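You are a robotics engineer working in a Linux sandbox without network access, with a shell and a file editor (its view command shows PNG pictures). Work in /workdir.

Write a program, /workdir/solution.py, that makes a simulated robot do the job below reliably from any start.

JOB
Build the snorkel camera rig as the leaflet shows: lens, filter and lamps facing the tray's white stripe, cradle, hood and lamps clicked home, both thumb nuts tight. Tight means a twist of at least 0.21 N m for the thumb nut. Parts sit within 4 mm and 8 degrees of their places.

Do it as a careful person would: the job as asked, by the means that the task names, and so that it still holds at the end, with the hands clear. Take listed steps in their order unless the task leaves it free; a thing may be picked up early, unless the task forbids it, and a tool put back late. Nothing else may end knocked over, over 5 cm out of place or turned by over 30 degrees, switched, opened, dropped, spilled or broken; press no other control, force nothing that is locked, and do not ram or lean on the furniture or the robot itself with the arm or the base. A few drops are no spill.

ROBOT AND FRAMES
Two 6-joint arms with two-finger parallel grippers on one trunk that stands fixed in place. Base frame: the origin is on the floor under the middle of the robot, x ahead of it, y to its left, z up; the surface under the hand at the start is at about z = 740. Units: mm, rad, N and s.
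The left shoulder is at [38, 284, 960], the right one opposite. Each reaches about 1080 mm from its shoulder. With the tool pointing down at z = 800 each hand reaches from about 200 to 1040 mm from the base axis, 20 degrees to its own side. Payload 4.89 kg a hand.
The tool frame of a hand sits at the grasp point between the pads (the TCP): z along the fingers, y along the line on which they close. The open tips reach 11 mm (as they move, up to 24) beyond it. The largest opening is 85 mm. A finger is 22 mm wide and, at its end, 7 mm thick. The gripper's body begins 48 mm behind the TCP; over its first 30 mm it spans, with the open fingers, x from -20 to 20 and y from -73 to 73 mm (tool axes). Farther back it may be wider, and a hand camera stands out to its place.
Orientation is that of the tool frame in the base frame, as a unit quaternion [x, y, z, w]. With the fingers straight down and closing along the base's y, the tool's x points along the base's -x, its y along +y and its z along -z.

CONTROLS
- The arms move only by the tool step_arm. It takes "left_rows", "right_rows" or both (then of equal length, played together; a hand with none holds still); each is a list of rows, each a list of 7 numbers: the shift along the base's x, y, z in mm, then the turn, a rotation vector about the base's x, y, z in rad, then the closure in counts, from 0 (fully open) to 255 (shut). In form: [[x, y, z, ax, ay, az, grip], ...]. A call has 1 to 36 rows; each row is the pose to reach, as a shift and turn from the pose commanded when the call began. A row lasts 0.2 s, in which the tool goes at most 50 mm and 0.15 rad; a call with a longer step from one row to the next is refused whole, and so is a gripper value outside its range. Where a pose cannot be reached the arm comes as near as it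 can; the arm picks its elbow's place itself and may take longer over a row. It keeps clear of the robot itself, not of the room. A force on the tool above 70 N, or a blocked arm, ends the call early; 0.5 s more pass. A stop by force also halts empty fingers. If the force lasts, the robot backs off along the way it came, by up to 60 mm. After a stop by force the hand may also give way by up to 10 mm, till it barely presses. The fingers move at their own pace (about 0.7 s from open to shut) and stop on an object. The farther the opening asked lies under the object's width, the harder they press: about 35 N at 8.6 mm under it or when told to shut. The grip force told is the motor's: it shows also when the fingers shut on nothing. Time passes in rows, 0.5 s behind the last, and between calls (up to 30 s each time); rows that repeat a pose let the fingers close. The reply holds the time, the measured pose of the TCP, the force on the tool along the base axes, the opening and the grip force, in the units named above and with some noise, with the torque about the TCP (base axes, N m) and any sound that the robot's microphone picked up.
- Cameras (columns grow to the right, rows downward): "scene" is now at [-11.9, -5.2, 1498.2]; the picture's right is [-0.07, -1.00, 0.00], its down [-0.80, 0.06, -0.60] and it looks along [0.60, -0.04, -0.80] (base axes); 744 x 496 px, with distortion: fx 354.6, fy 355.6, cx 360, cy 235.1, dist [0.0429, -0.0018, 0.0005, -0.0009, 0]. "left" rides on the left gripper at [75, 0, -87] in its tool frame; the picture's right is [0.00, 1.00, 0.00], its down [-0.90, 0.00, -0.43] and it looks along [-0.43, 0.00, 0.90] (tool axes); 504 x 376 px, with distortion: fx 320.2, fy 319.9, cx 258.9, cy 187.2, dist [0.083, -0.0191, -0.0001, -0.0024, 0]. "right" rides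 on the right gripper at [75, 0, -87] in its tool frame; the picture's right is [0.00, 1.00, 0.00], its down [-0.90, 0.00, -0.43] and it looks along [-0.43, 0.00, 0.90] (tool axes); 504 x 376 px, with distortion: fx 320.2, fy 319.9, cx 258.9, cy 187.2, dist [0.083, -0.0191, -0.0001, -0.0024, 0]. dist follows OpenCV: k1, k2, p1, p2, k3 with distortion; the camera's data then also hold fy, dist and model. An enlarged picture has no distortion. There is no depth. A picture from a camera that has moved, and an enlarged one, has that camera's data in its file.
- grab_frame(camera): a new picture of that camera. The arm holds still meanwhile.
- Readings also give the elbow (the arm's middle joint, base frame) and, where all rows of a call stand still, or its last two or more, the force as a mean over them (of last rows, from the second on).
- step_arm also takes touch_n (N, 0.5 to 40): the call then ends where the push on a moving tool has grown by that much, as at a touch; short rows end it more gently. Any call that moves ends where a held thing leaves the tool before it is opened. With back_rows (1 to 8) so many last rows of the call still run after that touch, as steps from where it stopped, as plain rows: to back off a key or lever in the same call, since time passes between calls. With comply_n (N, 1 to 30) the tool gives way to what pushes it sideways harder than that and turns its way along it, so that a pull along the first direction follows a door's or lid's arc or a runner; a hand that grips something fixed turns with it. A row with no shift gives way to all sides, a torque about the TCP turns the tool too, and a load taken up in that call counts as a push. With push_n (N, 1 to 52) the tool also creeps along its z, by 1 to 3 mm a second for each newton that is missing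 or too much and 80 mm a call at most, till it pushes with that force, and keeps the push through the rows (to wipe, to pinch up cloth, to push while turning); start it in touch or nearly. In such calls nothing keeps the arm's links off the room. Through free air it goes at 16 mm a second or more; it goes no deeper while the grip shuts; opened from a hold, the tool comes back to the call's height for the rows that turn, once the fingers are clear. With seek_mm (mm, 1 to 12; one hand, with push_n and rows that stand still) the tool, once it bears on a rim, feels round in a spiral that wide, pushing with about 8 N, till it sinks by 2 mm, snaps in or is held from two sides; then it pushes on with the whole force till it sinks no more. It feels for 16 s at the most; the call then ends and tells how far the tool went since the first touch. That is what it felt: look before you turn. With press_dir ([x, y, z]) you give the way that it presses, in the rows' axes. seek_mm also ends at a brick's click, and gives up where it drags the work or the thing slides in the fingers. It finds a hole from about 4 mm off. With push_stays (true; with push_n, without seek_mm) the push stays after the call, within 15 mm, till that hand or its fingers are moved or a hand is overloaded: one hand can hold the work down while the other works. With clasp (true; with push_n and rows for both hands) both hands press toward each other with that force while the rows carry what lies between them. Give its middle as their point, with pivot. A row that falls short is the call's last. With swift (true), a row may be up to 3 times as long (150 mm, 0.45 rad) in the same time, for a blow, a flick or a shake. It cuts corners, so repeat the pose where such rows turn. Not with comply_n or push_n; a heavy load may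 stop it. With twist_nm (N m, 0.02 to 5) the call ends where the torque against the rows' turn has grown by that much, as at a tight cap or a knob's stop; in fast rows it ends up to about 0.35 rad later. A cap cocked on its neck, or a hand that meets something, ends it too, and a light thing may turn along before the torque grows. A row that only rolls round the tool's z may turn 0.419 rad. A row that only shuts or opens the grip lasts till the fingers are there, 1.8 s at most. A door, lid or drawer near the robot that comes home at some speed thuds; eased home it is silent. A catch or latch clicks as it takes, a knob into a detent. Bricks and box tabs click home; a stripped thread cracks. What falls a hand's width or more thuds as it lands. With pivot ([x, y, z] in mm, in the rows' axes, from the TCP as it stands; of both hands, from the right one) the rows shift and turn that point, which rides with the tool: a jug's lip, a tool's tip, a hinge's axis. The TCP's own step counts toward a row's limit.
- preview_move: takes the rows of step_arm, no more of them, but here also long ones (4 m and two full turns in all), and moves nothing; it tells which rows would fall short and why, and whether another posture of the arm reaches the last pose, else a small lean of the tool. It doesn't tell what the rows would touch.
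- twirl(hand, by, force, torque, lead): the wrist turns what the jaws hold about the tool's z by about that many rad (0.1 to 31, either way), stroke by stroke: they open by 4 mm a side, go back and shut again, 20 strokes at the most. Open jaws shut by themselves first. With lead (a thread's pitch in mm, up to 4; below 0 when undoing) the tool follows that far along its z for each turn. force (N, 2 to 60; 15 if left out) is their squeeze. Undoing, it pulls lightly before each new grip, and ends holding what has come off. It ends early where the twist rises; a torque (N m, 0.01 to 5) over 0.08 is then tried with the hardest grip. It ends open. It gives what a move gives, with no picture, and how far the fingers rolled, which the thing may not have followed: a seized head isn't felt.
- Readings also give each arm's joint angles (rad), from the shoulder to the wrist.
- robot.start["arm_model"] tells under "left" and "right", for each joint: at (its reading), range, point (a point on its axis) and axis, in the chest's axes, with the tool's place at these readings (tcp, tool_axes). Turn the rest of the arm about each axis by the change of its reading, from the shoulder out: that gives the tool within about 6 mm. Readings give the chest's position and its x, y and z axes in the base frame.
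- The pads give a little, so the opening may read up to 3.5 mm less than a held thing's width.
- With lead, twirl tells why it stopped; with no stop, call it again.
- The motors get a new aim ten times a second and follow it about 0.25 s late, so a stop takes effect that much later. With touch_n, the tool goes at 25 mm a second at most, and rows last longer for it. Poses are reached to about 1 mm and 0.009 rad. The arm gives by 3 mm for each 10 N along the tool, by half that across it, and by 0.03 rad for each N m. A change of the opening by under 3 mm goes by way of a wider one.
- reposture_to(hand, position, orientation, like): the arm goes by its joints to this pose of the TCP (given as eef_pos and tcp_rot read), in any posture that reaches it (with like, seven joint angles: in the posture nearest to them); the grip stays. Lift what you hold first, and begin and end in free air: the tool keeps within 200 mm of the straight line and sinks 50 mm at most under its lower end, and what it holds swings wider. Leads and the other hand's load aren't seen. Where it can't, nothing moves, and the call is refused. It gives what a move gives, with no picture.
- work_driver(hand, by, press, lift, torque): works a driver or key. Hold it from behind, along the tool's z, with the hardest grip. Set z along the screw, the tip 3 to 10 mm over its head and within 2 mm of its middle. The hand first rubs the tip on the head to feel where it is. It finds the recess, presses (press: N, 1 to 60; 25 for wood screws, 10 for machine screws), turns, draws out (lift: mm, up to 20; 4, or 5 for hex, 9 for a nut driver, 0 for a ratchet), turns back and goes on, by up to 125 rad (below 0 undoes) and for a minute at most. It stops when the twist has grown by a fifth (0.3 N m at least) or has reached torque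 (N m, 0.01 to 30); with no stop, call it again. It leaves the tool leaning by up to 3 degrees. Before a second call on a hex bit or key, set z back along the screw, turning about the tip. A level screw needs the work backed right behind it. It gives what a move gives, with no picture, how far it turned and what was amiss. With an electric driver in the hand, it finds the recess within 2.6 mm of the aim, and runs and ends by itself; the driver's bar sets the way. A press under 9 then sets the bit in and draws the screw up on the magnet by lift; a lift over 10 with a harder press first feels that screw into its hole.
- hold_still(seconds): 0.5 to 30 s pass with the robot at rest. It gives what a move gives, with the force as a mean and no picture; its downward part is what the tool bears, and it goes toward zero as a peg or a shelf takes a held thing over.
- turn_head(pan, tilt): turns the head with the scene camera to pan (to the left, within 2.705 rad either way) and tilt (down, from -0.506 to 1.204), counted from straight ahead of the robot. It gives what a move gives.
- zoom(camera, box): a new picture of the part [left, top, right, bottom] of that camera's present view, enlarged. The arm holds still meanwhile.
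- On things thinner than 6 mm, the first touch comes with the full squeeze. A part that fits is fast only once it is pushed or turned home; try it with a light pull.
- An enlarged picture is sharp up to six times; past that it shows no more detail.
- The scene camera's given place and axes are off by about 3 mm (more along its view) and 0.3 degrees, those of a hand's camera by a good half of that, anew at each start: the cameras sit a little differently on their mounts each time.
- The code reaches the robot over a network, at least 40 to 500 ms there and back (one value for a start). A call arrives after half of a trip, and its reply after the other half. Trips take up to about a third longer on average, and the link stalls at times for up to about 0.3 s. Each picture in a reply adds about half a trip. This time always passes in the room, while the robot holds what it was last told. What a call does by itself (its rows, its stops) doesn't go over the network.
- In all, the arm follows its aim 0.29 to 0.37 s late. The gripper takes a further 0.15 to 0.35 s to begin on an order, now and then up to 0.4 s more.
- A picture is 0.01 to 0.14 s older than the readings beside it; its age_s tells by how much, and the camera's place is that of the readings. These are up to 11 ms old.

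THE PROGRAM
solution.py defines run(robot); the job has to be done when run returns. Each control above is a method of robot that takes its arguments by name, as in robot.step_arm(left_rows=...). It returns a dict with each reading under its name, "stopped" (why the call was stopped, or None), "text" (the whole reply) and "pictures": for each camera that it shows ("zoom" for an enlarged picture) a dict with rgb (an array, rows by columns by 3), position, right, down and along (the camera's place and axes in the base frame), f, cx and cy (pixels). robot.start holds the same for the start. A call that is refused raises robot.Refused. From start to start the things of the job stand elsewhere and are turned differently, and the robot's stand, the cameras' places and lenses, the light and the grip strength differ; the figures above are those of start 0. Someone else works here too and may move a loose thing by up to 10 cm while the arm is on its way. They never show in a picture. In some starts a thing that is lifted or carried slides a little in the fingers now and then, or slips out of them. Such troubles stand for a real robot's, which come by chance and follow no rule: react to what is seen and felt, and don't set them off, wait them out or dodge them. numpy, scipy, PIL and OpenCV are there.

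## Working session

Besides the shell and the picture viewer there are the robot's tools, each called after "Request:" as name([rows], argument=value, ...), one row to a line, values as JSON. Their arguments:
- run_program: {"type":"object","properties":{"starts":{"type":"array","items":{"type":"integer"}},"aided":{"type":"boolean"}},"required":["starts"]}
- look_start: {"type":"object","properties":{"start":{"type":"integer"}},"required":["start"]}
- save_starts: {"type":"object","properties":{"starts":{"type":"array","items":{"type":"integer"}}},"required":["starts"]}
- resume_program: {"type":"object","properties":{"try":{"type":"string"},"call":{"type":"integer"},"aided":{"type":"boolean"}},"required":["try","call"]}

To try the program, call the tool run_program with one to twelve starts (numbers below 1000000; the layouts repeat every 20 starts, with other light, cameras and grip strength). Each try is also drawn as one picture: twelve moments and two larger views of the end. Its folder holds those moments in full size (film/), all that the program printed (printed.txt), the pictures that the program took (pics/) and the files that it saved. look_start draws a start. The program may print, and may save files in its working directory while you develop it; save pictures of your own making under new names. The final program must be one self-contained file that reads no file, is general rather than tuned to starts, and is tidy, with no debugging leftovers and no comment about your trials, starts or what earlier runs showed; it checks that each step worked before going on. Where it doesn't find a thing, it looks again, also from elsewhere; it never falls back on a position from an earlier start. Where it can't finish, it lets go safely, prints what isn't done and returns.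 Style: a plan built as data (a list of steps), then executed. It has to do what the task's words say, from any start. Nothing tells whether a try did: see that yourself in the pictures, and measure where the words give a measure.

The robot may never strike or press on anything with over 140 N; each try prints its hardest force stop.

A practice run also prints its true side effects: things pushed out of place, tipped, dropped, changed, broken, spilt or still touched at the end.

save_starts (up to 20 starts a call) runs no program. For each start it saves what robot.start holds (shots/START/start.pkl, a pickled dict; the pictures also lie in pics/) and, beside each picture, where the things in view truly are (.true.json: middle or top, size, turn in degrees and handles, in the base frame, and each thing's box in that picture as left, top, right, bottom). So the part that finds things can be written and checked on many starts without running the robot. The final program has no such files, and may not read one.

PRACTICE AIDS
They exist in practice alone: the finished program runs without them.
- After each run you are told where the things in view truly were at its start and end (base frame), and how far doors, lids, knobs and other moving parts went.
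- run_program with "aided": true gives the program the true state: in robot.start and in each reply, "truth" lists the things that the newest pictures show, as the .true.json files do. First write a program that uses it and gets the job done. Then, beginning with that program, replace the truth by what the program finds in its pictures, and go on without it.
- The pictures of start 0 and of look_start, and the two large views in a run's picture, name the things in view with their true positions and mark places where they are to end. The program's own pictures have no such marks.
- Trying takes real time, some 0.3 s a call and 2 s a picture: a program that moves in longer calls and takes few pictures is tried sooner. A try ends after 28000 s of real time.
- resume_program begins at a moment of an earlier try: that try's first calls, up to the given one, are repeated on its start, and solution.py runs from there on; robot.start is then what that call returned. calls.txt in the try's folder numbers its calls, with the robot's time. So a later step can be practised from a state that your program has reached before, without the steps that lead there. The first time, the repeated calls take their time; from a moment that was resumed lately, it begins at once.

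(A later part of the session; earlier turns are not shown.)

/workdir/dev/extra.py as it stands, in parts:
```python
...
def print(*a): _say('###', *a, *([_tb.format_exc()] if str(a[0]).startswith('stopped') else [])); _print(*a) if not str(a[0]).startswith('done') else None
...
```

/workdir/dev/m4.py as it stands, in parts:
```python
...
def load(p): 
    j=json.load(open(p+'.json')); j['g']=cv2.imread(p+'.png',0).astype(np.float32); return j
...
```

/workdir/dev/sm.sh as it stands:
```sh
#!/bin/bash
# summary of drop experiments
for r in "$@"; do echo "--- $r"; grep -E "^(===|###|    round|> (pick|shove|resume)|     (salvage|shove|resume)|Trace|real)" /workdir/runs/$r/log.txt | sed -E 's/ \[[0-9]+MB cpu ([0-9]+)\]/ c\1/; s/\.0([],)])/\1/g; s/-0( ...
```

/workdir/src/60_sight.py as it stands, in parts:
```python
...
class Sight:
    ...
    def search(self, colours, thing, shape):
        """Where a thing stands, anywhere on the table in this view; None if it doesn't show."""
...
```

Request:
run_program(starts=[2,12,100,104,108,110,111,113,114,115,117,118], aided=true)

```text
start 2: the program ran to its end; ended at 1353 s after 516 calls; force stops 0; side effects: none; picture: runs/033_start2/film.png
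truly, at the start (base frame, mm): camera tray middle [590.0, 135.0, 822.0], turned -99.0 degrees; snorkel camera middle [824.0, 306.0, 761.0], turned -80.0 degrees; anti-fog insert middle [787.0, 421.0, 766.0], turned -70.0 degrees; dive filter middle [751.0, 408.0, 775.0], turned -70.0 degrees; bridge bar middle [709.0, 147.0, 745.0], turned 82.0 degrees; trim weight middle [569.0, -153.0, 746.0], turned -103.0 degrees; hand grip middle [476.0, 60.0, 776.0], turned 12.0 degrees; foam float middle [633.0, -297.0, 754.0], turned 142.0 degrees; trim weight middle [506.0, -76.0, 746.0], turned -75.0 degrees; hand grip middle [575.0, -59.0, 776.0], turned -76.0 degrees; foam float middle [734.0, -84.0, 754.0], turned 67.0 degrees; housing cradle middle [591.0, 415.0, 752.0], turned -130.0 degrees; housing hood middle [403.0, 363.0, 771.0], turned 32.0 degrees; thumb nut middle [528.0, -303.0, 747.0], turned 160.0 degrees; dive lamp middle [835.0, -260.0, 761.0], turned 74.0 degrees; thumb nut middle [391.0, -135.0, 747.0], turned 100.0 degrees
truly, at the end (base frame, mm): camera tray middle [592.0, 136.0, 822.0], turned -98.0 degrees; snorkel camera middle [593.0, 143.0, 785.0], turned -98.0 degrees; anti-fog insert middle [587.0, 104.0, 784.0], turned -98.0 degrees; dive filter middle [567.0, 147.0, 799.0], turned -98.0 degrees; bridge bar middle [591.0, 136.0, 843.0], turned 82.0 degrees; trim weight middle [575.0, 19.0, 760.0], turned -127.0 degrees; hand grip middle [576.0, 19.0, 802.0], turned -23.0 degrees; foam float middle [575.0, 19.0, 862.0], turned -134.0 degrees; trim weight middle [608.0, 253.0, 760.0], turned -55.0 degrees; hand grip middle [608.0, 252.0, 802.0], turned -54.0 degrees; foam float middle [608.0, 252.0, 862.0], turned 130.0 degrees; housing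 cradle middle [592.0, 136.0, 766.0], turned -98.0 degrees; housing hood middle [588.0, 136.0, 795.0], turned -98.0 degrees; thumb nut middle [575.0, 19.0, 883.0], turned 171.0 degrees; dive lamp middle [573.0, 19.0, 917.0], turned -98.0 degrees; thumb nut middle [608.0, 253.0, 883.0], turned 109.0 degrees
float: the float is no longer in the left hand
float: the float is no longer in the left hand

start 12: the program ran to its end; ended at 1276 s after 498 calls; force stops 0; side effects: none; picture: runs/033_start12/film.png
truly, at the start (base frame, mm): camera tray middle [505.0, -2.0, 822.0], turned 6.0 degrees; snorkel camera middle [695.0, -66.0, 761.0], turned 87.0 degrees; anti-fog insert middle [673.0, 132.0, 766.0], turned -90.0 degrees; dive filter middle [634.0, 132.0, 775.0], turned -90.0 degrees; bridge bar middle [753.0, 2.0, 745.0], turned 92.0 degrees; trim weight middle [464.0, -402.0, 746.0], turned -12.0 degrees; hand grip middle [476.0, -171.0, 776.0], turned 22.0 degrees; foam float middle [595.0, -185.0, 754.0], turned 4.0 degrees; trim weight middle [688.0, -148.0, 746.0], turned 23.0 degrees; hand grip middle [699.0, -567.0, 776.0], turned 122.0 degrees; foam float middle [730.0, -234.0, 754.0], turned 160.0 degrees; housing cradle middle [455.0, 141.0, 752.0], turned 67.0 degrees; housing hood middle [646.0, 325.0, 771.0], turned 118.0 degrees; thumb nut middle [387.0, -458.0, 747.0], turned 139.0 degrees; dive lamp middle [617.0, -400.0, 761.0], turned -174.0 degrees; thumb nut middle [696.0, -423.0, 747.0], turned 101.0 degrees
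truly, at the end (base frame, mm): camera tray middle [504.0, -3.0, 822.0], turned 6.0 degrees; snorkel camera middle [498.0, -4.0, 785.0], turned 6.0 degrees; anti-fog insert middle [538.0, 0.0, 784.0], turned 6.0 degrees; dive filter middle [500.0, -29.0, 799.0], turned -174.0 degrees; bridge bar middle [504.0, -3.0, 843.0], turned 6.0 degrees; trim weight middle [387.0, -15.0, 760.0], turned -64.0 degrees; hand grip middle [387.0, -14.0, 802.0], turned -50.0 degrees; foam float middle [388.0, -15.0, 862.0], turned -5.0 degrees; trim weight middle [622.0, 10.0, 760.0], turned 118.0 degrees; hand grip middle [621.0, 9.0, 802.0], turned -171.0 degrees; foam float middle [621.0, 10.0, 862.0], turned 166.0 degrees; housing cradle middle [504.0, -3.0, 766.0], turned 6.0 degrees; housing hood middle [505.0, -6.0, 795.0], turned 6.0 degrees; thumb nut middle [387.0, -15.0, 883.0], turned -178.0 degrees; dive lamp middle [387.0, -17.0, 917.0], turned 6.0 degrees; thumb nut middle [622.0, 9.0, 883.0], turned 115.0 degrees
cradle: the cradle is no longer in the right hand
filter: the filter is no longer in the left hand

start 100: the program ran to its end; ended at 1097 s after 432 calls; force stops 0; side effects: none; picture: runs/033_start100/film.png
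truly, at the start (base frame, mm): camera tray middle [569.0, 10.0, 822.0], turned -90.0 degrees; snorkel camera middle [882.0, 264.0, 761.0], turned -18.0 degrees; anti-fog insert middle [663.0, 387.0, 766.0], turned -107.0 degrees; dive filter middle [626.0, 398.0, 775.0], turned -107.0 degrees; bridge bar middle [691.0, -88.0, 745.0], turned -88.0 degrees; trim weight middle [416.0, -406.0, 746.0], turned -162.0 degrees; hand grip middle [772.0, -409.0, 776.0], turned 144.0 degrees; foam float middle [484.0, -263.0, 754.0], turned -165.0 degrees; trim weight middle [359.0, -12.0, 746.0], turned 68.0 degrees; hand grip middle [546.0, -232.0, 776.0], turned -2.0 degrees; foam float middle [696.0, -317.0, 754.0], turned 93.0 degrees; housing cradle middle [621.0, 223.0, 752.0], turned -148.0 degrees; housing hood middle [435.0, 108.0, 771.0], turned -44.0 degrees; thumb nut middle [461.0, -190.0, 747.0], turned -73.0 degrees; dive lamp middle [751.0, -238.0, 761.0], turned 163.0 degrees; thumb nut middle [612.0, -257.0, 747.0], turned 23.0 degrees
truly, at the end (base frame, mm): camera tray middle [569.0, 11.0, 822.0], turned -90.0 degrees; snorkel camera middle [570.0, 16.0, 785.0], turned -90.0 degrees; anti-fog insert middle [570.0, -22.0, 784.0], turned -90.0 degrees; dive filter middle [542.0, 16.0, 799.0], turned -89.0 degrees; bridge bar middle [569.0, 10.0, 843.0], turned -90.0 degrees; trim weight middle [569.0, 129.0, 760.0], turned -102.0 degrees; hand grip middle [569.0, 128.0, 802.0], turned -158.0 degrees; foam float middle [569.0, 129.0, 862.0], turned 151.0 degrees; trim weight middle [569.0, -108.0, 760.0], turned -36.0 degrees; hand grip middle [569.0, -107.0, 802.0], turned -15.0 degrees; foam float middle [569.0, -108.0, 862.0], turned 167.0 degrees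; housing cradle middle [569.0, 11.0, 766.0], turned -90.0 degrees; housing hood middle [565.0, 10.0, 795.0], turned -90.0 degrees; thumb nut middle [569.0, 129.0, 883.0], turned -79.0 degrees; dive lamp middle [567.0, 128.0, 917.0], turned -90.0 degrees; thumb nut middle [569.0, -107.0, 883.0], turned 11.0 degrees

start 104: the program ran to its end; ended at 1387 s after 515 calls; force stops 0; side effects: none; picture: runs/033_start104/film.png
truly, at the start (base frame, mm): camera tray middle [719.0, 60.0, 822.0], turned -90.0 degrees; snorkel camera middle [977.0, 338.0, 761.0], turned -91.0 degrees; anti-fog insert middle [903.0, 365.0, 766.0], turned -84.0 degrees; dive filter middle [865.0, 362.0, 775.0], turned -84.0 degrees; bridge bar middle [828.0, -22.0, 745.0], turned -85.0 degrees; trim weight middle [703.0, -147.0, 746.0], turned 121.0 degrees; hand grip middle [894.0, 77.0, 776.0], turned 91.0 degrees; foam float middle [616.0, -24.0, 754.0], turned 74.0 degrees; trim weight middle [806.0, -327.0, 746.0], turned 72.0 degrees; hand grip middle [569.0, -129.0, 776.0], turned -64.0 degrees; foam float middle [676.0, -282.0, 754.0], turned 138.0 degrees; housing cradle middle [758.0, 316.0, 752.0], turned -103.0 degrees; housing hood middle [655.0, 460.0, 771.0], turned -156.0 degrees; thumb nut middle [878.0, -372.0, 747.0], turned 106.0 degrees; dive lamp middle [652.0, -365.0, 761.0], turned 175.0 degrees; thumb nut middle [596.0, -214.0, 747.0], turned -154.0 degrees
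truly, at the end (base frame, mm): camera tray middle [718.0, 60.0, 822.0], turned -90.0 degrees; snorkel camera middle [718.0, 66.0, 785.0], turned -90.0 degrees; anti-fog insert middle [718.0, 27.0, 784.0], turned -90.0 degrees; dive filter middle [692.0, 66.0, 799.0], turned -90.0 degrees; bridge bar middle [719.0, 60.0, 843.0], turned -90.0 degrees; trim weight middle [719.0, 178.0, 760.0], turned 135.0 degrees; hand grip middle [719.0, 177.0, 802.0], turned 152.0 degrees; foam float middle [719.0, 178.0, 862.0], turned 14.0 degrees; trim weight middle [719.0, -57.0, 760.0], turned 29.0 degrees; hand grip middle [718.0, -58.0, 802.0], turned -47.0 degrees; foam float middle [718.0, -57.0, 862.0], turned -176.0 degrees; housing cradle middle [718.0, 60.0, 766.0], turned -90.0 degrees; housing hood middle [715.0, 60.0, 795.0], turned -90.0 degrees; thumb nut middle [718.0, -58.0, 883.0], turned 95.0 degrees; dive lamp middle [716.0, -58.0, 917.0], turned -90.0 degrees; thumb nut middle [719.0, 178.0, 883.0], turned -151.0 degrees
bar: the bar does not go onto its seat

start 108: the program ran to its end; ended at 1231 s after 436 calls; force stops 0; side effects: none; picture: runs/033_start108/film.png
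truly, at the start (base frame, mm): camera tray middle [719.0, 60.0, 822.0], turned -90.0 degrees; snorkel camera middle [678.0, 288.0, 761.0], turned 102.0 degrees; anti-fog insert middle [718.0, 384.0, 766.0], turned -101.0 degrees; dive filter middle [681.0, 391.0, 775.0], turned -101.0 degrees; bridge bar middle [844.0, 124.0, 745.0], turned -90.0 degrees; trim weight middle [675.0, -140.0, 746.0], turned -103.0 degrees; hand grip middle [873.0, -332.0, 776.0], turned -179.0 degrees; foam float middle [816.0, -419.0, 754.0], turned 40.0 degrees; trim weight middle [616.0, -21.0, 746.0], turned -113.0 degrees; hand grip middle [762.0, -247.0, 776.0], turned 122.0 degrees; foam float middle [512.0, -18.0, 754.0], turned -174.0 degrees; housing cradle middle [552.0, 131.0, 752.0], turned -8.0 degrees; housing hood middle [740.0, 516.0, 771.0], turned 148.0 degrees; thumb nut middle [949.0, -218.0, 747.0], turned 43.0 degrees; dive lamp middle [834.0, -239.0, 761.0], turned 95.0 degrees; thumb nut middle [765.0, -154.0, 747.0], turned -32.0 degrees
truly, at the end (base frame, mm): camera tray middle [718.0, 60.0, 822.0], turned -90.0 degrees; snorkel camera middle [718.0, 66.0, 785.0], turned -90.0 degrees; anti-fog insert middle [717.0, 27.0, 784.0], turned -90.0 degrees; dive filter middle [693.0, 66.0, 799.0], turned -90.0 degrees; bridge bar middle [719.0, 60.0, 843.0], turned 90.0 degrees; trim weight middle [718.0, 177.0, 760.0], turned -105.0 degrees; hand grip middle [718.0, 178.0, 802.0], turned -152.0 degrees; foam float middle [719.0, -58.0, 862.0], turned 145.0 degrees; trim weight middle [718.0, -58.0, 760.0], turned -129.0 degrees; hand grip middle [718.0, -58.0, 802.0], turned 135.0 degrees; foam float middle [719.0, 178.0, 862.0], turned 125.0 degrees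; housing cradle middle [718.0, 60.0, 766.0], turned -90.0 degrees; housing hood middle [715.0, 60.0, 795.0], turned -90.0 degrees; thumb nut middle [718.0, -58.0, 883.0], turned 29.0 degrees; dive lamp middle [716.0, -58.0, 917.0], turned -90.0 degrees; thumb nut middle [718.0, 178.0, 883.0], turned -56.0 degrees

start 110: the program ran to its end; ended at 1246 s after 416 calls; force stops 0; side effects: none; picture: runs/033_start110/film.png
truly, at the start (base frame, mm): camera tray middle [554.0, 37.0, 822.0], turned -4.0 degrees; snorkel camera middle [829.0, 375.0, 761.0], turned -92.0 degrees; anti-fog insert middle [717.0, 288.0, 766.0], turned -88.0 degrees; dive filter middle [679.0, 286.0, 775.0], turned -88.0 degrees; bridge bar middle [735.0, -177.0, 745.0], turned 83.0 degrees; trim weight middle [993.0, -243.0, 746.0], turned 43.0 degrees; hand grip middle [457.0, -377.0, 776.0], turned 32.0 degrees; foam float middle [590.0, -390.0, 754.0], turned 33.0 degrees; trim weight middle [496.0, -507.0, 746.0], turned -24.0 degrees; hand grip middle [613.0, -72.0, 776.0], turned 91.0 degrees; foam float middle [986.0, -331.0, 754.0], turned 98.0 degrees; housing cradle middle [534.0, 156.0, 752.0], turned -165.0 degrees; housing hood middle [522.0, 313.0, 771.0], turned 100.0 degrees; thumb nut middle [558.0, -114.0, 747.0], turned 81.0 degrees; dive lamp middle [773.0, -482.0, 761.0], turned 16.0 degrees; thumb nut middle [585.0, -173.0, 747.0], turned 118.0 degrees
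truly, at the end (base frame, mm): camera tray middle [553.0, 37.0, 822.0], turned -4.0 degrees; snorkel camera middle [547.0, 37.0, 785.0], turned -4.0 degrees; anti-fog insert middle [585.0, 35.0, 784.0], turned -4.0 degrees; dive filter middle [545.0, 11.0, 799.0], turned -4.0 degrees; bridge bar middle [553.0, 36.0, 843.0], turned -4.0 degrees; trim weight middle [671.0, 29.0, 760.0], turned 69.0 degrees; hand grip middle [671.0, 29.0, 802.0], turned 87.0 degrees; foam float middle [435.0, 45.0, 862.0], turned 44.0 degrees; trim weight middle [435.0, 46.0, 760.0], turned 3.0 degrees; hand grip middle [436.0, 45.0, 802.0], turned 159.0 degrees; foam float middle [670.0, 28.0, 862.0], turned 94.0 degrees; housing cradle middle [553.0, 37.0, 766.0], turned -4.0 degrees; housing hood middle [553.0, 33.0, 795.0], turned -4.0 degrees; thumb nut middle [671.0, 29.0, 883.0], turned 66.0 degrees; dive lamp middle [671.0, 27.0, 917.0], turned -4.0 degrees; thumb nut middle [436.0, 45.0, 883.0], turned 124.0 degrees

start 111: the program ran to its end; ended at 1195 s after 485 calls; force stops 0; side effects: none; picture: runs/033_start111/film.png
truly, at the start (base frame, mm): camera tray middle [579.0, -53.0, 822.0], turned -76.0 degrees; snorkel camera middle [735.0, 77.0, 761.0], turned 76.0 degrees; anti-fog insert middle [735.0, 239.0, 766.0], turned -65.0 degrees; dive filter middle [700.0, 223.0, 775.0], turned -65.0 degrees; bridge bar middle [823.0, -138.0, 745.0], turned 83.0 degrees; trim weight middle [567.0, -305.0, 746.0], turned -38.0 degrees; hand grip middle [904.0, -279.0, 776.0], turned -60.0 degrees; foam float middle [788.0, -366.0, 754.0], turned -70.0 degrees; trim weight middle [717.0, -192.0, 746.0], turned -47.0 degrees; hand grip middle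 [756.0, -7.0, 776.0], turned 177.0 degrees; foam float middle [545.0, -418.0, 754.0], turned 168.0 degrees; housing cradle middle [541.0, 380.0, 752.0], turned 117.0 degrees; housing hood middle [538.0, 172.0, 771.0], turned -103.0 degrees; thumb nut middle [684.0, -471.0, 747.0], turned -40.0 degrees; dive lamp middle [761.0, -506.0, 761.0], turned 42.0 degrees; thumb nut middle [691.0, -317.0, 747.0], turned -109.0 degrees
truly, at the end (base frame, mm): camera tray middle [579.0, -53.0, 822.0], turned -76.0 degrees; snorkel camera middle [576.0, -47.0, 785.0], turned -76.0 degrees; anti-fog insert middle [586.0, -86.0, 784.0], turned -76.0 degrees; dive filter middle [551.0, -53.0, 799.0], turned -76.0 degrees; bridge bar middle [578.0, -53.0, 843.0], turned -76.0 degrees; trim weight middle [550.0, 61.0, 760.0], turned -25.0 degrees; hand grip middle [550.0, 61.0, 802.0], turned -35.0 degrees; foam float middle [607.0, -168.0, 862.0], turned -148.0 degrees; trim weight middle [607.0, -167.0, 760.0], turned -77.0 degrees; hand grip middle [607.0, -168.0, 802.0], turned -171.0 degrees; foam float middle [550.0, 61.0, 862.0], turned -74.0 degrees; housing cradle middle [579.0, -53.0, 766.0], turned -76.0 degrees; housing hood middle [575.0, -54.0, 795.0], turned -76.0 degrees; thumb nut middle [607.0, -168.0, 883.0], turned -34.0 degrees; dive lamp middle [605.0, -168.0, 917.0], turned -76.0 degrees; thumb nut middle [551.0, 61.0, 883.0], turned -103.0 degrees
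filter: the filter is no longer in the left hand
float: the float is no longer in the right hand

start 113: the program ran to its end; ended at 1202 s after 462 calls; force stops 0; side effects: none; picture: runs/033_start113/film.png
truly, at the start (base frame, mm): camera tray middle [669.0, 10.0, 822.0], turned -90.0 degrees; snorkel camera middle [449.0, 235.0, 761.0], turned 152.0 degrees; anti-fog insert middle [818.0, 282.0, 766.0], turned -101.0 degrees; dive filter middle [781.0, 289.0, 775.0], turned -101.0 degrees; bridge bar middle [819.0, 41.0, 745.0], turned 92.0 degrees; trim weight middle [440.0, -154.0, 746.0], turned 19.0 degrees; hand grip middle [649.0, -202.0, 776.0], turned 154.0 degrees; foam float middle [730.0, -204.0, 754.0], turned 142.0 degrees; trim weight middle [826.0, -238.0, 746.0], turned -35.0 degrees; hand grip middle [702.0, -393.0, 776.0], turned -141.0 degrees; foam float middle [529.0, -30.0, 754.0], turned -177.0 degrees; housing cradle middle [809.0, 407.0, 752.0], turned 170.0 degrees; housing hood middle [606.0, 242.0, 771.0], turned -151.0 degrees; thumb nut middle [816.0, -152.0, 747.0], turned 46.0 degrees; dive lamp middle [965.0, -327.0, 761.0], turned 68.0 degrees; thumb nut middle [529.0, -247.0, 747.0], turned 67.0 degrees
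truly, at the end (base frame, mm): camera tray middle [669.0, 10.0, 822.0], turned -90.0 degrees; snorkel camera middle [669.0, 17.0, 785.0], turned -90.0 degrees; anti-fog insert middle [670.0, -22.0, 784.0], turned -90.0 degrees; dive filter middle [643.0, 17.0, 799.0], turned -90.0 degrees; bridge bar middle [670.0, 10.0, 843.0], turned 90.0 degrees; trim weight middle [669.0, 128.0, 760.0], turned 79.0 degrees; hand grip middle [669.0, 127.0, 802.0], turned -177.0 degrees; foam float middle [669.0, -108.0, 862.0], turned -127.0 degrees; trim weight middle [670.0, -108.0, 760.0], turned -34.0 degrees; hand grip middle [669.0, -108.0, 802.0], turned -112.0 degrees; foam float middle [669.0, 128.0, 862.0], turned 125.0 degrees; housing cradle middle [669.0, 10.0, 766.0], turned -90.0 degrees; housing hood middle [666.0, 10.0, 795.0], turned -90.0 degrees; thumb nut middle [669.0, -108.0, 883.0], turned 25.0 degrees; dive lamp middle [667.0, -108.0, 917.0], turned -90.0 degrees; thumb nut middle [669.0, 128.0, 883.0], turned 66.0 degrees

start 114: the program ran to its end; ended at 1271 s after 459 calls; force stops 0; side effects: none; picture: runs/033_start114/film.png
truly, at the start (base frame, mm): camera tray middle [619.0, 60.0, 822.0], turned -90.0 degrees; snorkel camera middle [671.0, 280.0, 761.0], turned -87.0 degrees; anti-fog insert middle [698.0, 405.0, 766.0], turned -114.0 degrees; dive filter middle [663.0, 421.0, 775.0], turned -114.0 degrees; bridge bar middle [718.0, 69.0, 745.0], turned -98.0 degrees; trim weight middle [826.0, -198.0, 746.0], turned -48.0 degrees; hand grip middle [641.0, -435.0, 776.0], turned 151.0 degrees; foam float middle [457.0, -107.0, 754.0], turned 78.0 degrees; trim weight middle [356.0, -131.0, 746.0], turned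 179.0 degrees; hand grip middle [711.0, -126.0, 776.0], turned -1.0 degrees; foam float middle [697.0, -284.0, 754.0], turned 91.0 degrees; housing cradle middle [497.0, 263.0, 752.0], turned 3.0 degrees; housing hood middle [358.0, 298.0, 771.0], turned 115.0 degrees; thumb nut middle [702.0, -199.0, 747.0], turned -52.0 degrees; dive lamp middle [777.0, -331.0, 761.0], turned -87.0 degrees; thumb nut middle [834.0, -293.0, 747.0], turned -100.0 degrees
truly, at the end (base frame, mm): camera tray middle [618.0, 60.0, 822.0], turned -90.0 degrees; snorkel camera middle [618.0, 66.0, 785.0], turned -90.0 degrees; anti-fog insert middle [619.0, 28.0, 784.0], turned -90.0 degrees; dive filter middle [593.0, 67.0, 799.0], turned -90.0 degrees; bridge bar middle [619.0, 61.0, 843.0], turned -90.0 degrees; trim weight middle [617.0, -58.0, 760.0], turned -22.0 degrees; hand grip middle [619.0, 178.0, 802.0], turned -145.0 degrees; foam float middle [619.0, 178.0, 862.0], turned 33.0 degrees; trim weight middle [619.0, 178.0, 760.0], turned -94.0 degrees; hand grip middle [617.0, -58.0, 802.0], turned -28.0 degrees; foam float middle [618.0, -58.0, 862.0], turned 180.0 degrees; housing cradle middle [618.0, 60.0, 766.0], turned -90.0 degrees; housing hood middle [615.0, 60.0, 795.0], turned -90.0 degrees; thumb nut middle [619.0, 178.0, 883.0], turned -61.0 degrees; dive lamp middle [616.0, -58.0, 917.0], turned -90.0 degrees; thumb nut middle [618.0, -58.0, 883.0], turned -137.0 degrees
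cradle: the cradle is no longer in the left hand

start 115: the program ran to its end; ended at 1107 s after 425 calls; force stops 0; side effects: none; picture: runs/033_start115/film.png
truly, at the start (base frame, mm): camera tray middle [430.0, 2.0, 822.0], turned 159.0 degrees; snorkel camera middle [545.0, 469.0, 761.0], turned -67.0 degrees; anti-fog insert middle [760.0, 420.0, 766.0], turned -52.0 degrees; dive filter middle [730.0, 396.0, 775.0], turned -52.0 degrees; bridge bar middle [669.0, 109.0, 745.0], turned 111.0 degrees; trim weight middle [477.0, -245.0, 746.0], turned 102.0 degrees; hand grip middle [617.0, -87.0, 776.0], turned -74.0 degrees; foam float middle [692.0, -105.0, 754.0], turned 26.0 degrees; trim weight middle [652.0, -288.0, 746.0], turned -25.0 degrees; hand grip middle [692.0, -186.0, 776.0], turned 133.0 degrees; foam float middle [648.0, -430.0, 754.0], turned -97.0 degrees; housing cradle middle [426.0, 267.0, 752.0], turned -62.0 degrees; housing hood middle [424.0, 498.0, 771.0], turned 173.0 degrees; thumb nut middle [513.0, -343.0, 747.0], turned -67.0 degrees; dive lamp middle [777.0, -206.0, 761.0], turned -25.0 degrees; thumb nut middle [798.0, -315.0, 747.0], turned -120.0 degrees
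truly, at the end (base frame, mm): camera tray middle [429.0, 2.0, 822.0], turned 159.0 degrees; snorkel camera middle [435.0, -1.0, 785.0], turned 159.0 degrees; anti-fog insert middle [399.0, 13.0, 784.0], turned 159.0 degrees; dive filter middle [445.0, 24.0, 799.0], turned 158.0 degrees; bridge bar middle [430.0, 2.0, 843.0], turned 160.0 degrees; trim weight middle [319.0, 43.0, 760.0], turned 69.0 degrees; hand grip middle [319.0, 43.0, 802.0], turned -5.0 degrees; foam float middle [318.0, 44.0, 862.0], turned -9.0 degrees; trim weight middle [539.0, -40.0, 760.0], turned 52.0 degrees; hand grip middle [540.0, -40.0, 802.0], turned 142.0 degrees; foam float middle [539.0, -40.0, 862.0], turned -102.0 degrees; housing cradle middle [429.0, 2.0, 766.0], turned 159.0 degrees; housing hood middle [430.0, 5.0, 795.0], turned 159.0 degrees; thumb nut middle [540.0, -40.0, 883.0], turned -72.0 degrees; dive lamp middle [320.0, 45.0, 917.0], turned 159.0 degrees; thumb nut middle [319.0, 43.0, 883.0], turned -106.0 degrees

start 117: the program ran to its end; ended at 1286 s after 462 calls; force stops 0; side effects: none; picture: runs/033_start117/film.png
truly, at the start (base frame, mm): camera tray middle [625.0, 79.0, 822.0], turned 82.0 degrees; snorkel camera middle [758.0, 139.0, 761.0], turned -98.0 degrees; dive filter middle [795.0, 408.0, 775.0], turned -61.0 degrees; bridge bar middle [877.0, 96.0, 745.0], turned -78.0 degrees; trim weight middle [602.0, -387.0, 746.0], turned 144.0 degrees; hand grip middle [773.0, -18.0, 776.0], turned -45.0 degrees; foam float middle [783.0, -317.0, 754.0], turned 89.0 degrees; trim weight middle [608.0, -267.0, 746.0], turned 100.0 degrees; hand grip middle [909.0, -219.0, 776.0], turned -14.0 degrees; foam float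 middle [834.0, -126.0, 754.0], turned 120.0 degrees; housing cradle middle [506.0, 324.0, 752.0], turned -98.0 degrees; housing hood middle [686.0, 296.0, 771.0], turned 106.0 degrees; thumb nut middle [757.0, -182.0, 747.0], turned -25.0 degrees; dive lamp middle [703.0, -331.0, 761.0], turned -132.0 degrees; thumb nut middle [771.0, -469.0, 747.0], turned 92.0 degrees; dive lamp middle [783.0, 254.0, 761.0], turned 158.0 degrees
truly, at the end (base frame, mm): camera tray middle [620.0, 81.0, 822.0], turned 82.0 degrees; snorkel camera middle [618.0, 74.0, 785.0], turned 82.0 degrees; anti-fog insert middle [623.0, 112.0, 784.0], turned 82.0 degrees; dive filter middle [646.0, 72.0, 799.0], turned 83.0 degrees; bridge bar middle [620.0, 80.0, 843.0], turned -98.0 degrees; trim weight middle [604.0, -37.0, 760.0], turned -136.0 degrees; hand grip middle [636.0, 197.0, 802.0], turned -36.0 degrees; foam float middle [604.0, -37.0, 862.0], turned 171.0 degrees; trim weight middle [636.0, 197.0, 760.0], turned 137.0 degrees; hand grip middle [603.0, -37.0, 802.0], turned 12.0 degrees; foam float middle [636.0, 197.0, 862.0], turned -172.0 degrees; housing cradle middle [620.0, 81.0, 766.0], turned 82.0 degrees; housing hood middle [624.0, 80.0, 795.0], turned 83.0 degrees; thumb nut middle [604.0, -36.0, 883.0], turned -44.0 degrees; dive lamp middle [606.0, -37.0, 917.0], turned 82.0 degrees; thumb nut middle [636.0, 197.0, 883.0], turned 116.0 degrees
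cradle: the cradle has moved

start 118: the program ran to its end; ended at 1240 s after 447 calls; force stops 0; side effects: none; picture: runs/033_start118/film.png
truly, at the start (base frame, mm): camera tray middle [487.0, 15.0, 822.0], turned 145.0 degrees; snorkel camera middle [746.0, 248.0, 761.0], turned 97.0 degrees; anti-fog insert middle [608.0, 292.0, 766.0], turned -78.0 degrees; dive filter middle [571.0, 284.0, 775.0], turned -78.0 degrees; bridge bar middle [682.0, 69.0, 745.0], turned 94.0 degrees; trim weight middle [687.0, -387.0, 746.0], turned -122.0 degrees; hand grip middle [808.0, -335.0, 776.0], turned -137.0 degrees; foam float middle [634.0, -194.0, 754.0], turned 148.0 degrees; trim weight middle [463.0, -386.0, 746.0], turned -70.0 degrees; hand grip middle [697.0, -309.0, 776.0], turned 113.0 degrees; foam float middle [472.0, -261.0, 754.0], turned -38.0 degrees; housing cradle middle [853.0, 266.0, 752.0], turned -76.0 degrees; housing hood middle [592.0, 422.0, 771.0], turned 88.0 degrees; thumb nut middle [628.0, -275.0, 747.0], turned 92.0 degrees; dive lamp middle [622.0, -511.0, 761.0], turned 108.0 degrees; thumb nut middle [530.0, -156.0, 747.0], turned 24.0 degrees
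truly, at the end (base frame, mm): camera tray middle [487.0, 15.0, 822.0], turned 145.0 degrees; snorkel camera middle [492.0, 12.0, 785.0], turned 145.0 degrees; anti-fog insert middle [460.0, 34.0, 784.0], turned 145.0 degrees; dive filter middle [507.0, 32.0, 799.0], turned 144.0 degrees; bridge bar middle [487.0, 15.0, 843.0], turned 145.0 degrees; trim weight middle [584.0, -53.0, 760.0], turned -112.0 degrees; hand grip middle [390.0, 82.0, 802.0], turned -22.0 degrees; foam float middle [583.0, -53.0, 862.0], turned 116.0 degrees; trim weight middle [390.0, 82.0, 760.0], turned -123.0 degrees; hand grip middle [583.0, -53.0, 802.0], turned 136.0 degrees; foam float middle [391.0, 82.0, 862.0], turned -28.0 degrees; housing cradle middle [487.0, 15.0, 766.0], turned 145.0 degrees; housing hood middle [489.0, 18.0, 795.0], turned 144.0 degrees; thumb nut middle [390.0, 83.0, 883.0], turned 104.0 degrees; dive lamp middle [392.0, 84.0, 917.0], turned 144.0 degrees; thumb nut middle [583.0, -53.0, 883.0], turned 10.0 degrees
float: the float has moved
```

```bash
cd /workdir && cat src/20_parts.py && dev/sm.sh 033_start12 033_start111 | grep -v "^> pick" ; cat dev/q6.py; ls start0 start0/pics; python - <<'EOF'
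import json
t=json.load(open('/workdir/shots/0/pics/000_scene.true.json')) if __import__('os').path.exists('/workdir/shots/0/pics/000_scene.true.json') else None
print([x for x in (t if isinstance(t,list) else t.get('things',t)) if 'filter' in str(x) or 'insert' in str(x)] if t else __import__('glob').glob('/workdir/shots/*')[:5])
EOF
```

```text
# ----------------------------------------------------------------------------
# The things. Each has its origin under its middle, z up and its front at -y.
# ----------------------------------------------------------------------------

POST_X, POST_TOP, DECK = 118.0, 164.0, 14.0
RAIL_X = -6.45


def ring(paint, radius, height, bevel, bore):
    return Shape(disc(paint, radius, (0, height), bevel=(bevel, bevel)), disc(paint, bore, (0, height), hollow=True))


SHAPES = {
    "leaflet": Shape(
        Solid(np.array([(x, y + back, z) for x in both(210) for y, z in ((-98, 6), (50.5, 263)) for back in (0, 4)]), "paper"),
        Solid(np.array([(x, y, z) for x in both(150) for y, z in ((-92, 0), (100, 0), (40, 220))]), "dark"),
        block("white", both(209), (-92, 100), (0, 4))),
    "tray": Shape(
        block("blue", both(144.2), both(40.95), (2, DECK + 0.2), 14.9),
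        block("white", both(125), (-40.8, -33.1), (DECK - 1, DECK + 0.3)),
        block("dark", both(21.6), both(10.55), (DECK, 18.8)),
        *[disc("steel", 3.93, (DECK, POST_TOP), (x, 0), bevel=(0, 1)) for x in both(POST_X)]),
    "cradle": Shape(
        block("dark", both(45.8), both(24.1), (0, 10), 1),
        block("white", both(30), (-24.5, -23), (2, 8.5)),
        block("dark", both(40.8), both(19.8), (10, 24), 4.2),
        block("dark", (-37.15, 24.15), both(16.65), (10.2, 24), hollow=True),
        block("dark", (27.2, 37.4), both(16.65), (10.2, 24), hollow=True)),
    "camera": Shape(
        block("dark", both(29.4), both(15.3), (0, 13.9), 1.5, (1.5, 1.5), soft=True),
        block("white", both(29.2), (-10.4, 15.4), (2, 41.8), 3.1, (0, 3.1), soft=True),
        block("dark", both(25), (15, 15.6), (3, 37)),
        disc("dark", 11.9, (-14.5, -10.4), (0, 28), axis=1),
        disc("red", 5, (41, 42.8), (-16.05, 2.55))),
    "insert": Shape(block("mint", both(4), both(15.6), (0, 40.2), 2, (2, 2), soft=True)),
    "hood": Shape(
        block("glass", both(44.5), both(23.6), (0, 47), 3.4),
        block("glass", both(44.7), both(23.8), (47, 48.7)),
        block("dark", both(23.2, RAIL_X), (-31, -23.8), (2, 42)),
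        block("dark", both(20.65, RAIL_X), (-29, -23.7), (5, 42), hollow=True),
        block("dark", both(16.2, RAIL_X), (-31, -23.6), (5, 42), hollow=True),
        block("dark", (8.25, 35.7), both(6.8), (48.7, 61.8), 1, (0, 1), soft=True)),
    "filter": Shape(
        block("red", both(19.5), both(1.5), (0.3, 39.5)),
        block("red", both(17), both(1.55), (3, 39.5)),
        block("red", both(19.5), both(1.5), (39.5, 58))),
    "stand": Shape(block("wood", both(35.9), both(39.9), (0, 17.9), 4)),
    "weight": ring("brass", 21, 12, 1, 4.7),
    "grip": ring("dark", 14.5, 72, 2.1, 4.6),
    "bar": Shape(
        block("blue", both(138), both(14), (0, 10)),
        *[disc("blue", 5.1, (0, 10), (x, 0), hollow=True) for x in both(POST_X)]),
    "float": ring("orange", 26, 28, 3.8, 4.75),
    "nut": ring("steel", 15, 14, 1, 4.5),
    "lamp": Shape(
        disc("dark", 10.5, (0, 13.5)),
        block("yellow", both(17.8), both(21), (13.5, 43), 5.5, (5.5, 5.5), soft=True),
        disc("dark", 13, (-24.8, -21), (0, 28.3), axis=1),
        disc("white", 10.8, (-25, -24), (0, 28.3), axis=1),
        disc("dark", 4.9, (42, 43.9), (0, 10))),
}
SLOTS = {"filter": pose((0, -24.1, 6)), "insert": pose((0, 15.8, 6))}    # in the stand
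ROUND = ("weight", "grip", "float", "nut")
REVERSIBLE = (*ROUND, "bar")    # these look the same either way up
LETTERING = grid([4], np.arange(-10, 11, 1.5), [30, 32, 34]).reshape(-1, 3, 3)    # points on the insert's upper line of print
ALL_ROUND = np.radians(np.arange(0, 360, 15))
SAME = {"bar": (0, np.pi), **dict.fromkeys(ROUND, ALL_ROUND)}   # the turns about z that leave a part as it was
--- 033_start12
### cradle: the cradle is no longer in the right hand
    round [456,138,753] True [454.2,139.3,752.8] up [0,0,1] x [0.41,0.91,0] home [([454,140,752],66,0)]
### done: cradle
### done: camera
### done: insert
### done: hood
### filter: the filter is no longer in the left hand
    round [634,133,770] True [633.8,130.1,776] up [0,0,1] x [0,1,0] home [([630,132,775],-89,7)]
### done: filter
### done: weight
### done: grip
### done: bar
### done: float
### done: nut
### done: lamp
real 723 s
--- 033_start111
### done: cradle
### done: camera
### done: insert
### done: hood
### filter: the filter is no longer in the left hand
    round [698,222,770] True [698.8,221.9,775.9] up [0,0,1] x [0.43,-0.9,0] home [([700,224,775],-65,4)]
### done: filter
### done: weight
### done: grip
### done: bar
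### float: the float is no longer in the right hand
    round [777,-369,755] True [778.3,-368.7,754.8] up [0,0,1] x [-1,-0.04,0] home [([779,-369,754],-78,0),([545,-418,754],168,0)]
### done: float
### done: nut
### done: lamp
real 692 s
"""plain sheet of saved views: q6.py RUN:n RUN:n ..."""
import sys,pickle; sys.path.insert(0,'dev')
import sheet,numpy as np
ims=[]
for a in sys.argv[1:]:
    r,n=a.split(':'); ims.append((255*(pickle.load(open('runs/%s/v%04d.pkl'%(r,int(n)),'rb'))['rgb']/255)**.8).astype(np.uint8))
sheet.sheet(ims,'pics/q5.png',3,1)
start0:
pics

start0/pics:
000_left.json
000_left.png
000_right.json
000_right.png
000_scene.json
000_scene.png
[{'name': 'anti-fog insert', 'centre': [663.0, 387.0, 766.0], 'size': [8.0, 31.0, 40.0], 'yaw': -107.0, 'tilt': 0, 'foot_top_z': [746.0, 786.0], 'box': [193, 197, 205, 213]}, {'name': 'dive filter', 'centre': [626.0, 398.0, 775.0], 'size': [39.0, 3.0, 58.0], 'yaw': -107.0, 'tilt': 3, 'foot_top_z': [746.0, 804.0], 'box': [180, 205, 200, 221]}]
```

```bash
cd /workdir && ls -la pics | head -70; grep -n "def ink" -A14 src/31_paint.py; grep -n "def any_pose" -A45 src/31_paint.py; grep -n "filter" runs/033_start12/log.txt | head -30 | cut -c1-170
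```

```text
total 17040
drwxr-xr-x 2 agent agent    4096 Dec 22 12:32 .
drwxr-xr-x 8 agent agent    4096 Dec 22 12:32 ..
-rw-r--r-- 1 agent agent 2186907 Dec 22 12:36 a.png
-rw-r--r-- 1 agent agent 1039304 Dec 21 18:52 b.png
-rw-r--r-- 1 agent agent 1690758 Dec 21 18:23 c.png
-rw-r--r-- 1 agent agent  664710 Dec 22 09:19 crop.png
-rw-r--r-- 1 agent agent 1840566 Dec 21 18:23 d.png
-rw-r--r-- 1 agent agent 2255180 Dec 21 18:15 lay0.png
-rw-r--r-- 1 agent agent 2287713 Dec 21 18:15 lay1.png
-rw-r--r-- 1 agent agent 2160240 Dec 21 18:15 parts0.png
-rw-r--r-- 1 agent agent  747946 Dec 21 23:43 q1.png
-rw-r--r-- 1 agent agent   27204 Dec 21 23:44 q2.png
-rw-r--r-- 1 agent agent  485555 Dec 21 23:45 q4.png
-rw-r--r-- 1 agent agent 2032449 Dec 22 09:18 q5.png
177:def ink(views, T):
178-    """How much print the views show where an insert with this pose has it."""
179-    total = 0
180-    for view, face in itertools.product(views, (T, T @ pose(turn=np.pi * Z))):
181-        points = apply(face, LETTERING)
182-        facing = unit(view.camera[:3, 3] - points[0, 0]) @ face[:3, 0]
183-        shade = np.log(sample(view.rgb, view.project(points))[..., 1] + 12)
184-        total += max(facing - 0.2, 0) * np.median(abs(np.diff(shade, 2, axis=0)))
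185-    return total
186-
187-
188-def any_pose(seen, kind, level, guesses, can_lie):
189-    """The pose of a part that lies anyhow, of those in which it can lie; None if it doesn't show."""
190-    shape, views, distinct = SHAPES[kind], [colours.view for colours in seen], []
191-
188:def any_pose(seen, kind, level, guesses, can_lie):
189-    """The pose of a part that lies anyhow, of those in which it can lie; None if it doesn't show."""
190-    shape, views, distinct = SHAPES[kind], [colours.view for colours in seen], []
191-
192-    def judge(guess, sigma=(4, 4, 4, 0.15, 0.15, 0.15)):
193-        """The settled guess: how well it fits, the pose, and how large it looks."""
194-        T, share = settle(views, shape, guess, sigma, (3, 2, 1.2, 0.7), pose(apply(guess, shape.middle)))
195-        score, area = np.sum([colours.score(shape, T[None]) for colours in seen], (0, 2))
196-        return (1 + score / area) * share if will_do(score, area, share) and can_lie(shape, T) else 0, T, area
197-
198-    for T in tumble(seen, shape, level):
199-        if len(distinct) < 8 and all(distance_moved(shape, T, other) > 6 for other in distinct):
200-            distinct.append(T)
201-    found = max(map(judge, guesses + distinct), key=lambda entry: entry[0] * entry[2], default=(0,))
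202-    if not found[0]:
203-        return None
204-    merit, T, _ = max([found] + [judge(shape.turned(found[1], np.pi * axis)) for axis in np.eye(3)], key=lambda entry: entry[0])
205-    T, flat = shifted(T, max(level - shape.bottom(T), 0) * Z), squared(kind, T)
206-    flat_merit, flat, _ = judge(shifted(flat, (level - shape.bottom(flat)) * Z), (4, 4, 0, 0, 0, 0.15))
207-    return flat if flat_merit > 0.87 * merit or distance_moved(shape, flat, T) < 2.5 else T
4:    [('leaflet', [940.0, -181.0, 740.0, -83.0]), ('tray', [505.0, -2.0, 740.0, 6.0]), ('bar', [753.0, 1.0, 740.0, 92.0]), ('stand', [658.0, 131.0, 740.0, -90.0]), ('hoo
74:    [('leaflet', [940.0, -182.0, 741.0, -83.0]), ('tray', [505.0, -3.0, 741.0, 6.0]), ('bar', [753.0, 0.0, 741.0, 92.0]), ('stand', [658.0, 130.0, 741.0, -90.0]), ('ho
271:> pick filter [336MB cpu 23] left tilt 0 effort 2.1 w 3.0
278:     settle ['filter'] d [-0.09, 1.0, 0.0] [0.0, 0.0, 0.006] share 0.35 s 0.5
287:> seat left filter [336MB cpu 24]
288:  163 306s l n5 [634.0, 132.9, 897.4] F [0.0, 1.0, 0.0] w 0.0 filter@[143.22, 121.87, 84.8]   
289:### filter: the filter is no longer in the left hand
294:    [('leaflet', [940.0, -182.0, 741.0, -83.0]), ('tray', [505.0, -3.0, 741.0, 6.0]), ('bar', [753.0, 0.0, 741.0, 92.0]), ('stand', [658.0, 130.0, 741.0, -90.0]), ('h
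299:> find_part filter [344MB cpu 26]
300:> inspect filter [344MB cpu 26]
309:> pick filter [344MB cpu 29] right tilt 0 effort 2.2 w 3.0
318:     settle ['filter'] d [0.0, 1.09, 0.0] [0.0, 0.0, 0.003] share 0.29 s 0.5
327:> seat right filter [344MB cpu 30]
328:  191 360s r n5 [631.8, 133.0, 896.8] F [0.0, -1.0, -0.0] w 3.1 filter@[139.99, 120.28, 86.2]   
329:  192 361s r n2 [631.0, 133.3, 940.4] F [1.0, 0.0, 0.0] w 3.1 filter@[139.23, 120.66, 129.8]   
330:  193 364s r n12 [503.1, -26.2, 941.3] F [0.0, -0.0, -0.0] w 3.1 filter@[-5.34, -23.88, 130.7]   
331:  194 366s r n2 [502.5, -30.8, 909.7] F [0.0, -0.0, -1.0] w 3.1 filter@[-6.41, -28.4, 99.1]   
334:     settle ['filter'] d [0.43, -0.36, 0.17] [-0.005, -0.003, 0.001] share 0.80 s 5
335:     settle ['filter'] d [-0.27, 0.49, 0.13] [-0.007, -0.0, 0.035] share 0.61 s 5
336:     settle ['filter'] d [2.02, -6.0, 0.47] [-0.014, -0.002, -0.153] share 0.61 s 5
337:     settle ['filter'] d [-0.0, -0.09, -0.02] [-0.001, -0.0, -0.001] share 0.81 s 0.4
342:  197 367s r n2 [502.4, -29.5, 909.8] F [0.0, -1.0, -0.0] w 3.1 filter@[-6.28, -27.11, 99.27]   
343:  198 369s r n4 [503.5, -28.9, 889.7] F [-1.0, 0.0, -1.0] w 3.1 filter@[-5.13, -26.63, 79.17] {'touch_n': 5}  
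344:  199 370s r n2 [502.4, -28.7, 887.1] F [0.0, 0.0, -0.0] w 3.1 filter@[-6.2, -26.31, 76.57] {'touch_n': 5}  
345:  200 371s r n2 [502.5, -29.9, 884.1] F [-0.0, -0.0, -0.0] w 3.1 filter@[-6.22, -27.51, 73.57] {'touch_n': 5}  
346:  201 373s r n3 [502.8, -30.8, 878.5] F [0.0, 1.0, -2.0] w 3.1 filter@[-6.02, -28.45, 67.97] {'touch_n': 5}  
347:  202 374s r n14 [503.0, -29.9, 875.8] F [0.0, 2.0, 0.0] w 3.1 filter@[-5.73, -27.57, 65.27] {'touch_n': 5} TOUCH 
348:  203 385s r n3 [499.7, -31.4, 841.2] F [1.0, -1.0, 1.0] w 3.5 filter@[-8.31, -28.62, 30.67] {'push_n': 6, 'seek_mm': 2.5} stopped in row 3 (right hand): it sank and 
349:  204 386s r n3 [501.2, -30.3, 840.5] F [0.0, 2.0, 1.0] w 3.5 filter@[-7.26, -27.37, 29.97] {'touch_n': 5} TOUCH {'heard': 'snap'}
352:> is_seated right filter [344MB cpu 30]
```

```bash
cd /workdir && for r in runs/033_*; do echo -n "$(basename $r): "; python - "$r" <<'EOF'
import sys,re
cur='';out=[]
for l in open(sys.argv[1]+'/log.txt'):
    g=re.match(r'> (seat|pick) (?:left |right )?(\w+)',l)
    if g: cur=g[1][0]+':'+g[2]
    g=re.search(r"'heard': '([^']*)'",l)
    if g: out.append(cur[2:5]+('(p)' if cur[0]=='p' else '')+'='+g[1])
print(' '.join(out))
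EOF
done
```

```text
033_start100: cra=snap hoo=snap lam=snap lam=snap
033_start104: cra=snap hoo=snap lam=snap lam=snap
033_start108: cra=snap hoo=snap lam=snap lam=snap
033_start110: cra=snap hoo=snap lam=snap lam=snap
033_start111: cra=snap hoo=snap lam=snap lam=snap
033_start113: cra=snap hoo=snap lam=snap lam=snap
033_start114: cra=snap hoo=snap lam=snap lam=snap
033_start115: cra=snap hoo=snap lam=snap lam=snap
033_start117: cra=snap hoo=snap lam=snap lam=snap
033_start118: cra=snap hoo=snap lam=snap lam=snap
033_start12: cra=snap hoo=snap fil=pop fil=snap lam=snap lam=snap
033_start2: cra=snap hoo=snap flo=thud lam=snap lam=snap
```

```bash
cd /workdir && ls runs | head -30 | tr '\n' ' '; ls runs/001*/ runs/002*/ 2>/dev/null | head -30; find runs -name "*.png" | grep -v film.png | head -20; ls runs/033_start12 | grep -v pkl
```

```text
002_start0 003_start0 004_start0 005_start0 006_start0 007_start0 008_start0 009_start0 010_start0 011_start0 012_start0 013_start0 014_start0 015_start0 015_start1 015_start2 015_start3 015_start4 015_start5 016_start10 016_start11 016_start12 016_start13 016_start6 016_start7 016_start8 016_start9 017_start14 017_start15 017_start16 runs/002_start0/:
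calls.txt
cam.png
film.png
hood.png
leaf.png
leaf_a.png
leaf_b.png
leaf_c.png
leaf_d.png
printed.txt
right1.png
right2.png
solution.py
stand.png
tray.png
runs/033_start115/film/06_296s.png
runs/033_start115/film/03_113s.png
runs/033_start115/film/10_972s.png
runs/033_start115/film/02_76s.png
runs/033_start115/film/00_0s.png
runs/033_start115/film/07_409s.png
runs/033_start115/film/01_52s.png
runs/033_start115/film/05_232s.png
runs/033_start115/film/09_799s.png
runs/033_start115/film/08_563s.png
runs/033_start115/film/11_1107s.png
runs/033_start115/film/04_162s.png
runs/033_start115/pics/011_zoom.png
runs/033_start115/pics/122_zoom.png
runs/033_start115/pics/272_zoom.png
runs/033_start115/pics/021_zoom.png
runs/033_start115/pics/203_zoom.png
runs/033_start115/pics/321_zoom.png
runs/033_start115/pics/443_zoom.png
runs/033_start115/pics/458_zoom.png
calls.txt
film
film.png
log.txt
pics
printed.txt
solution.py
```

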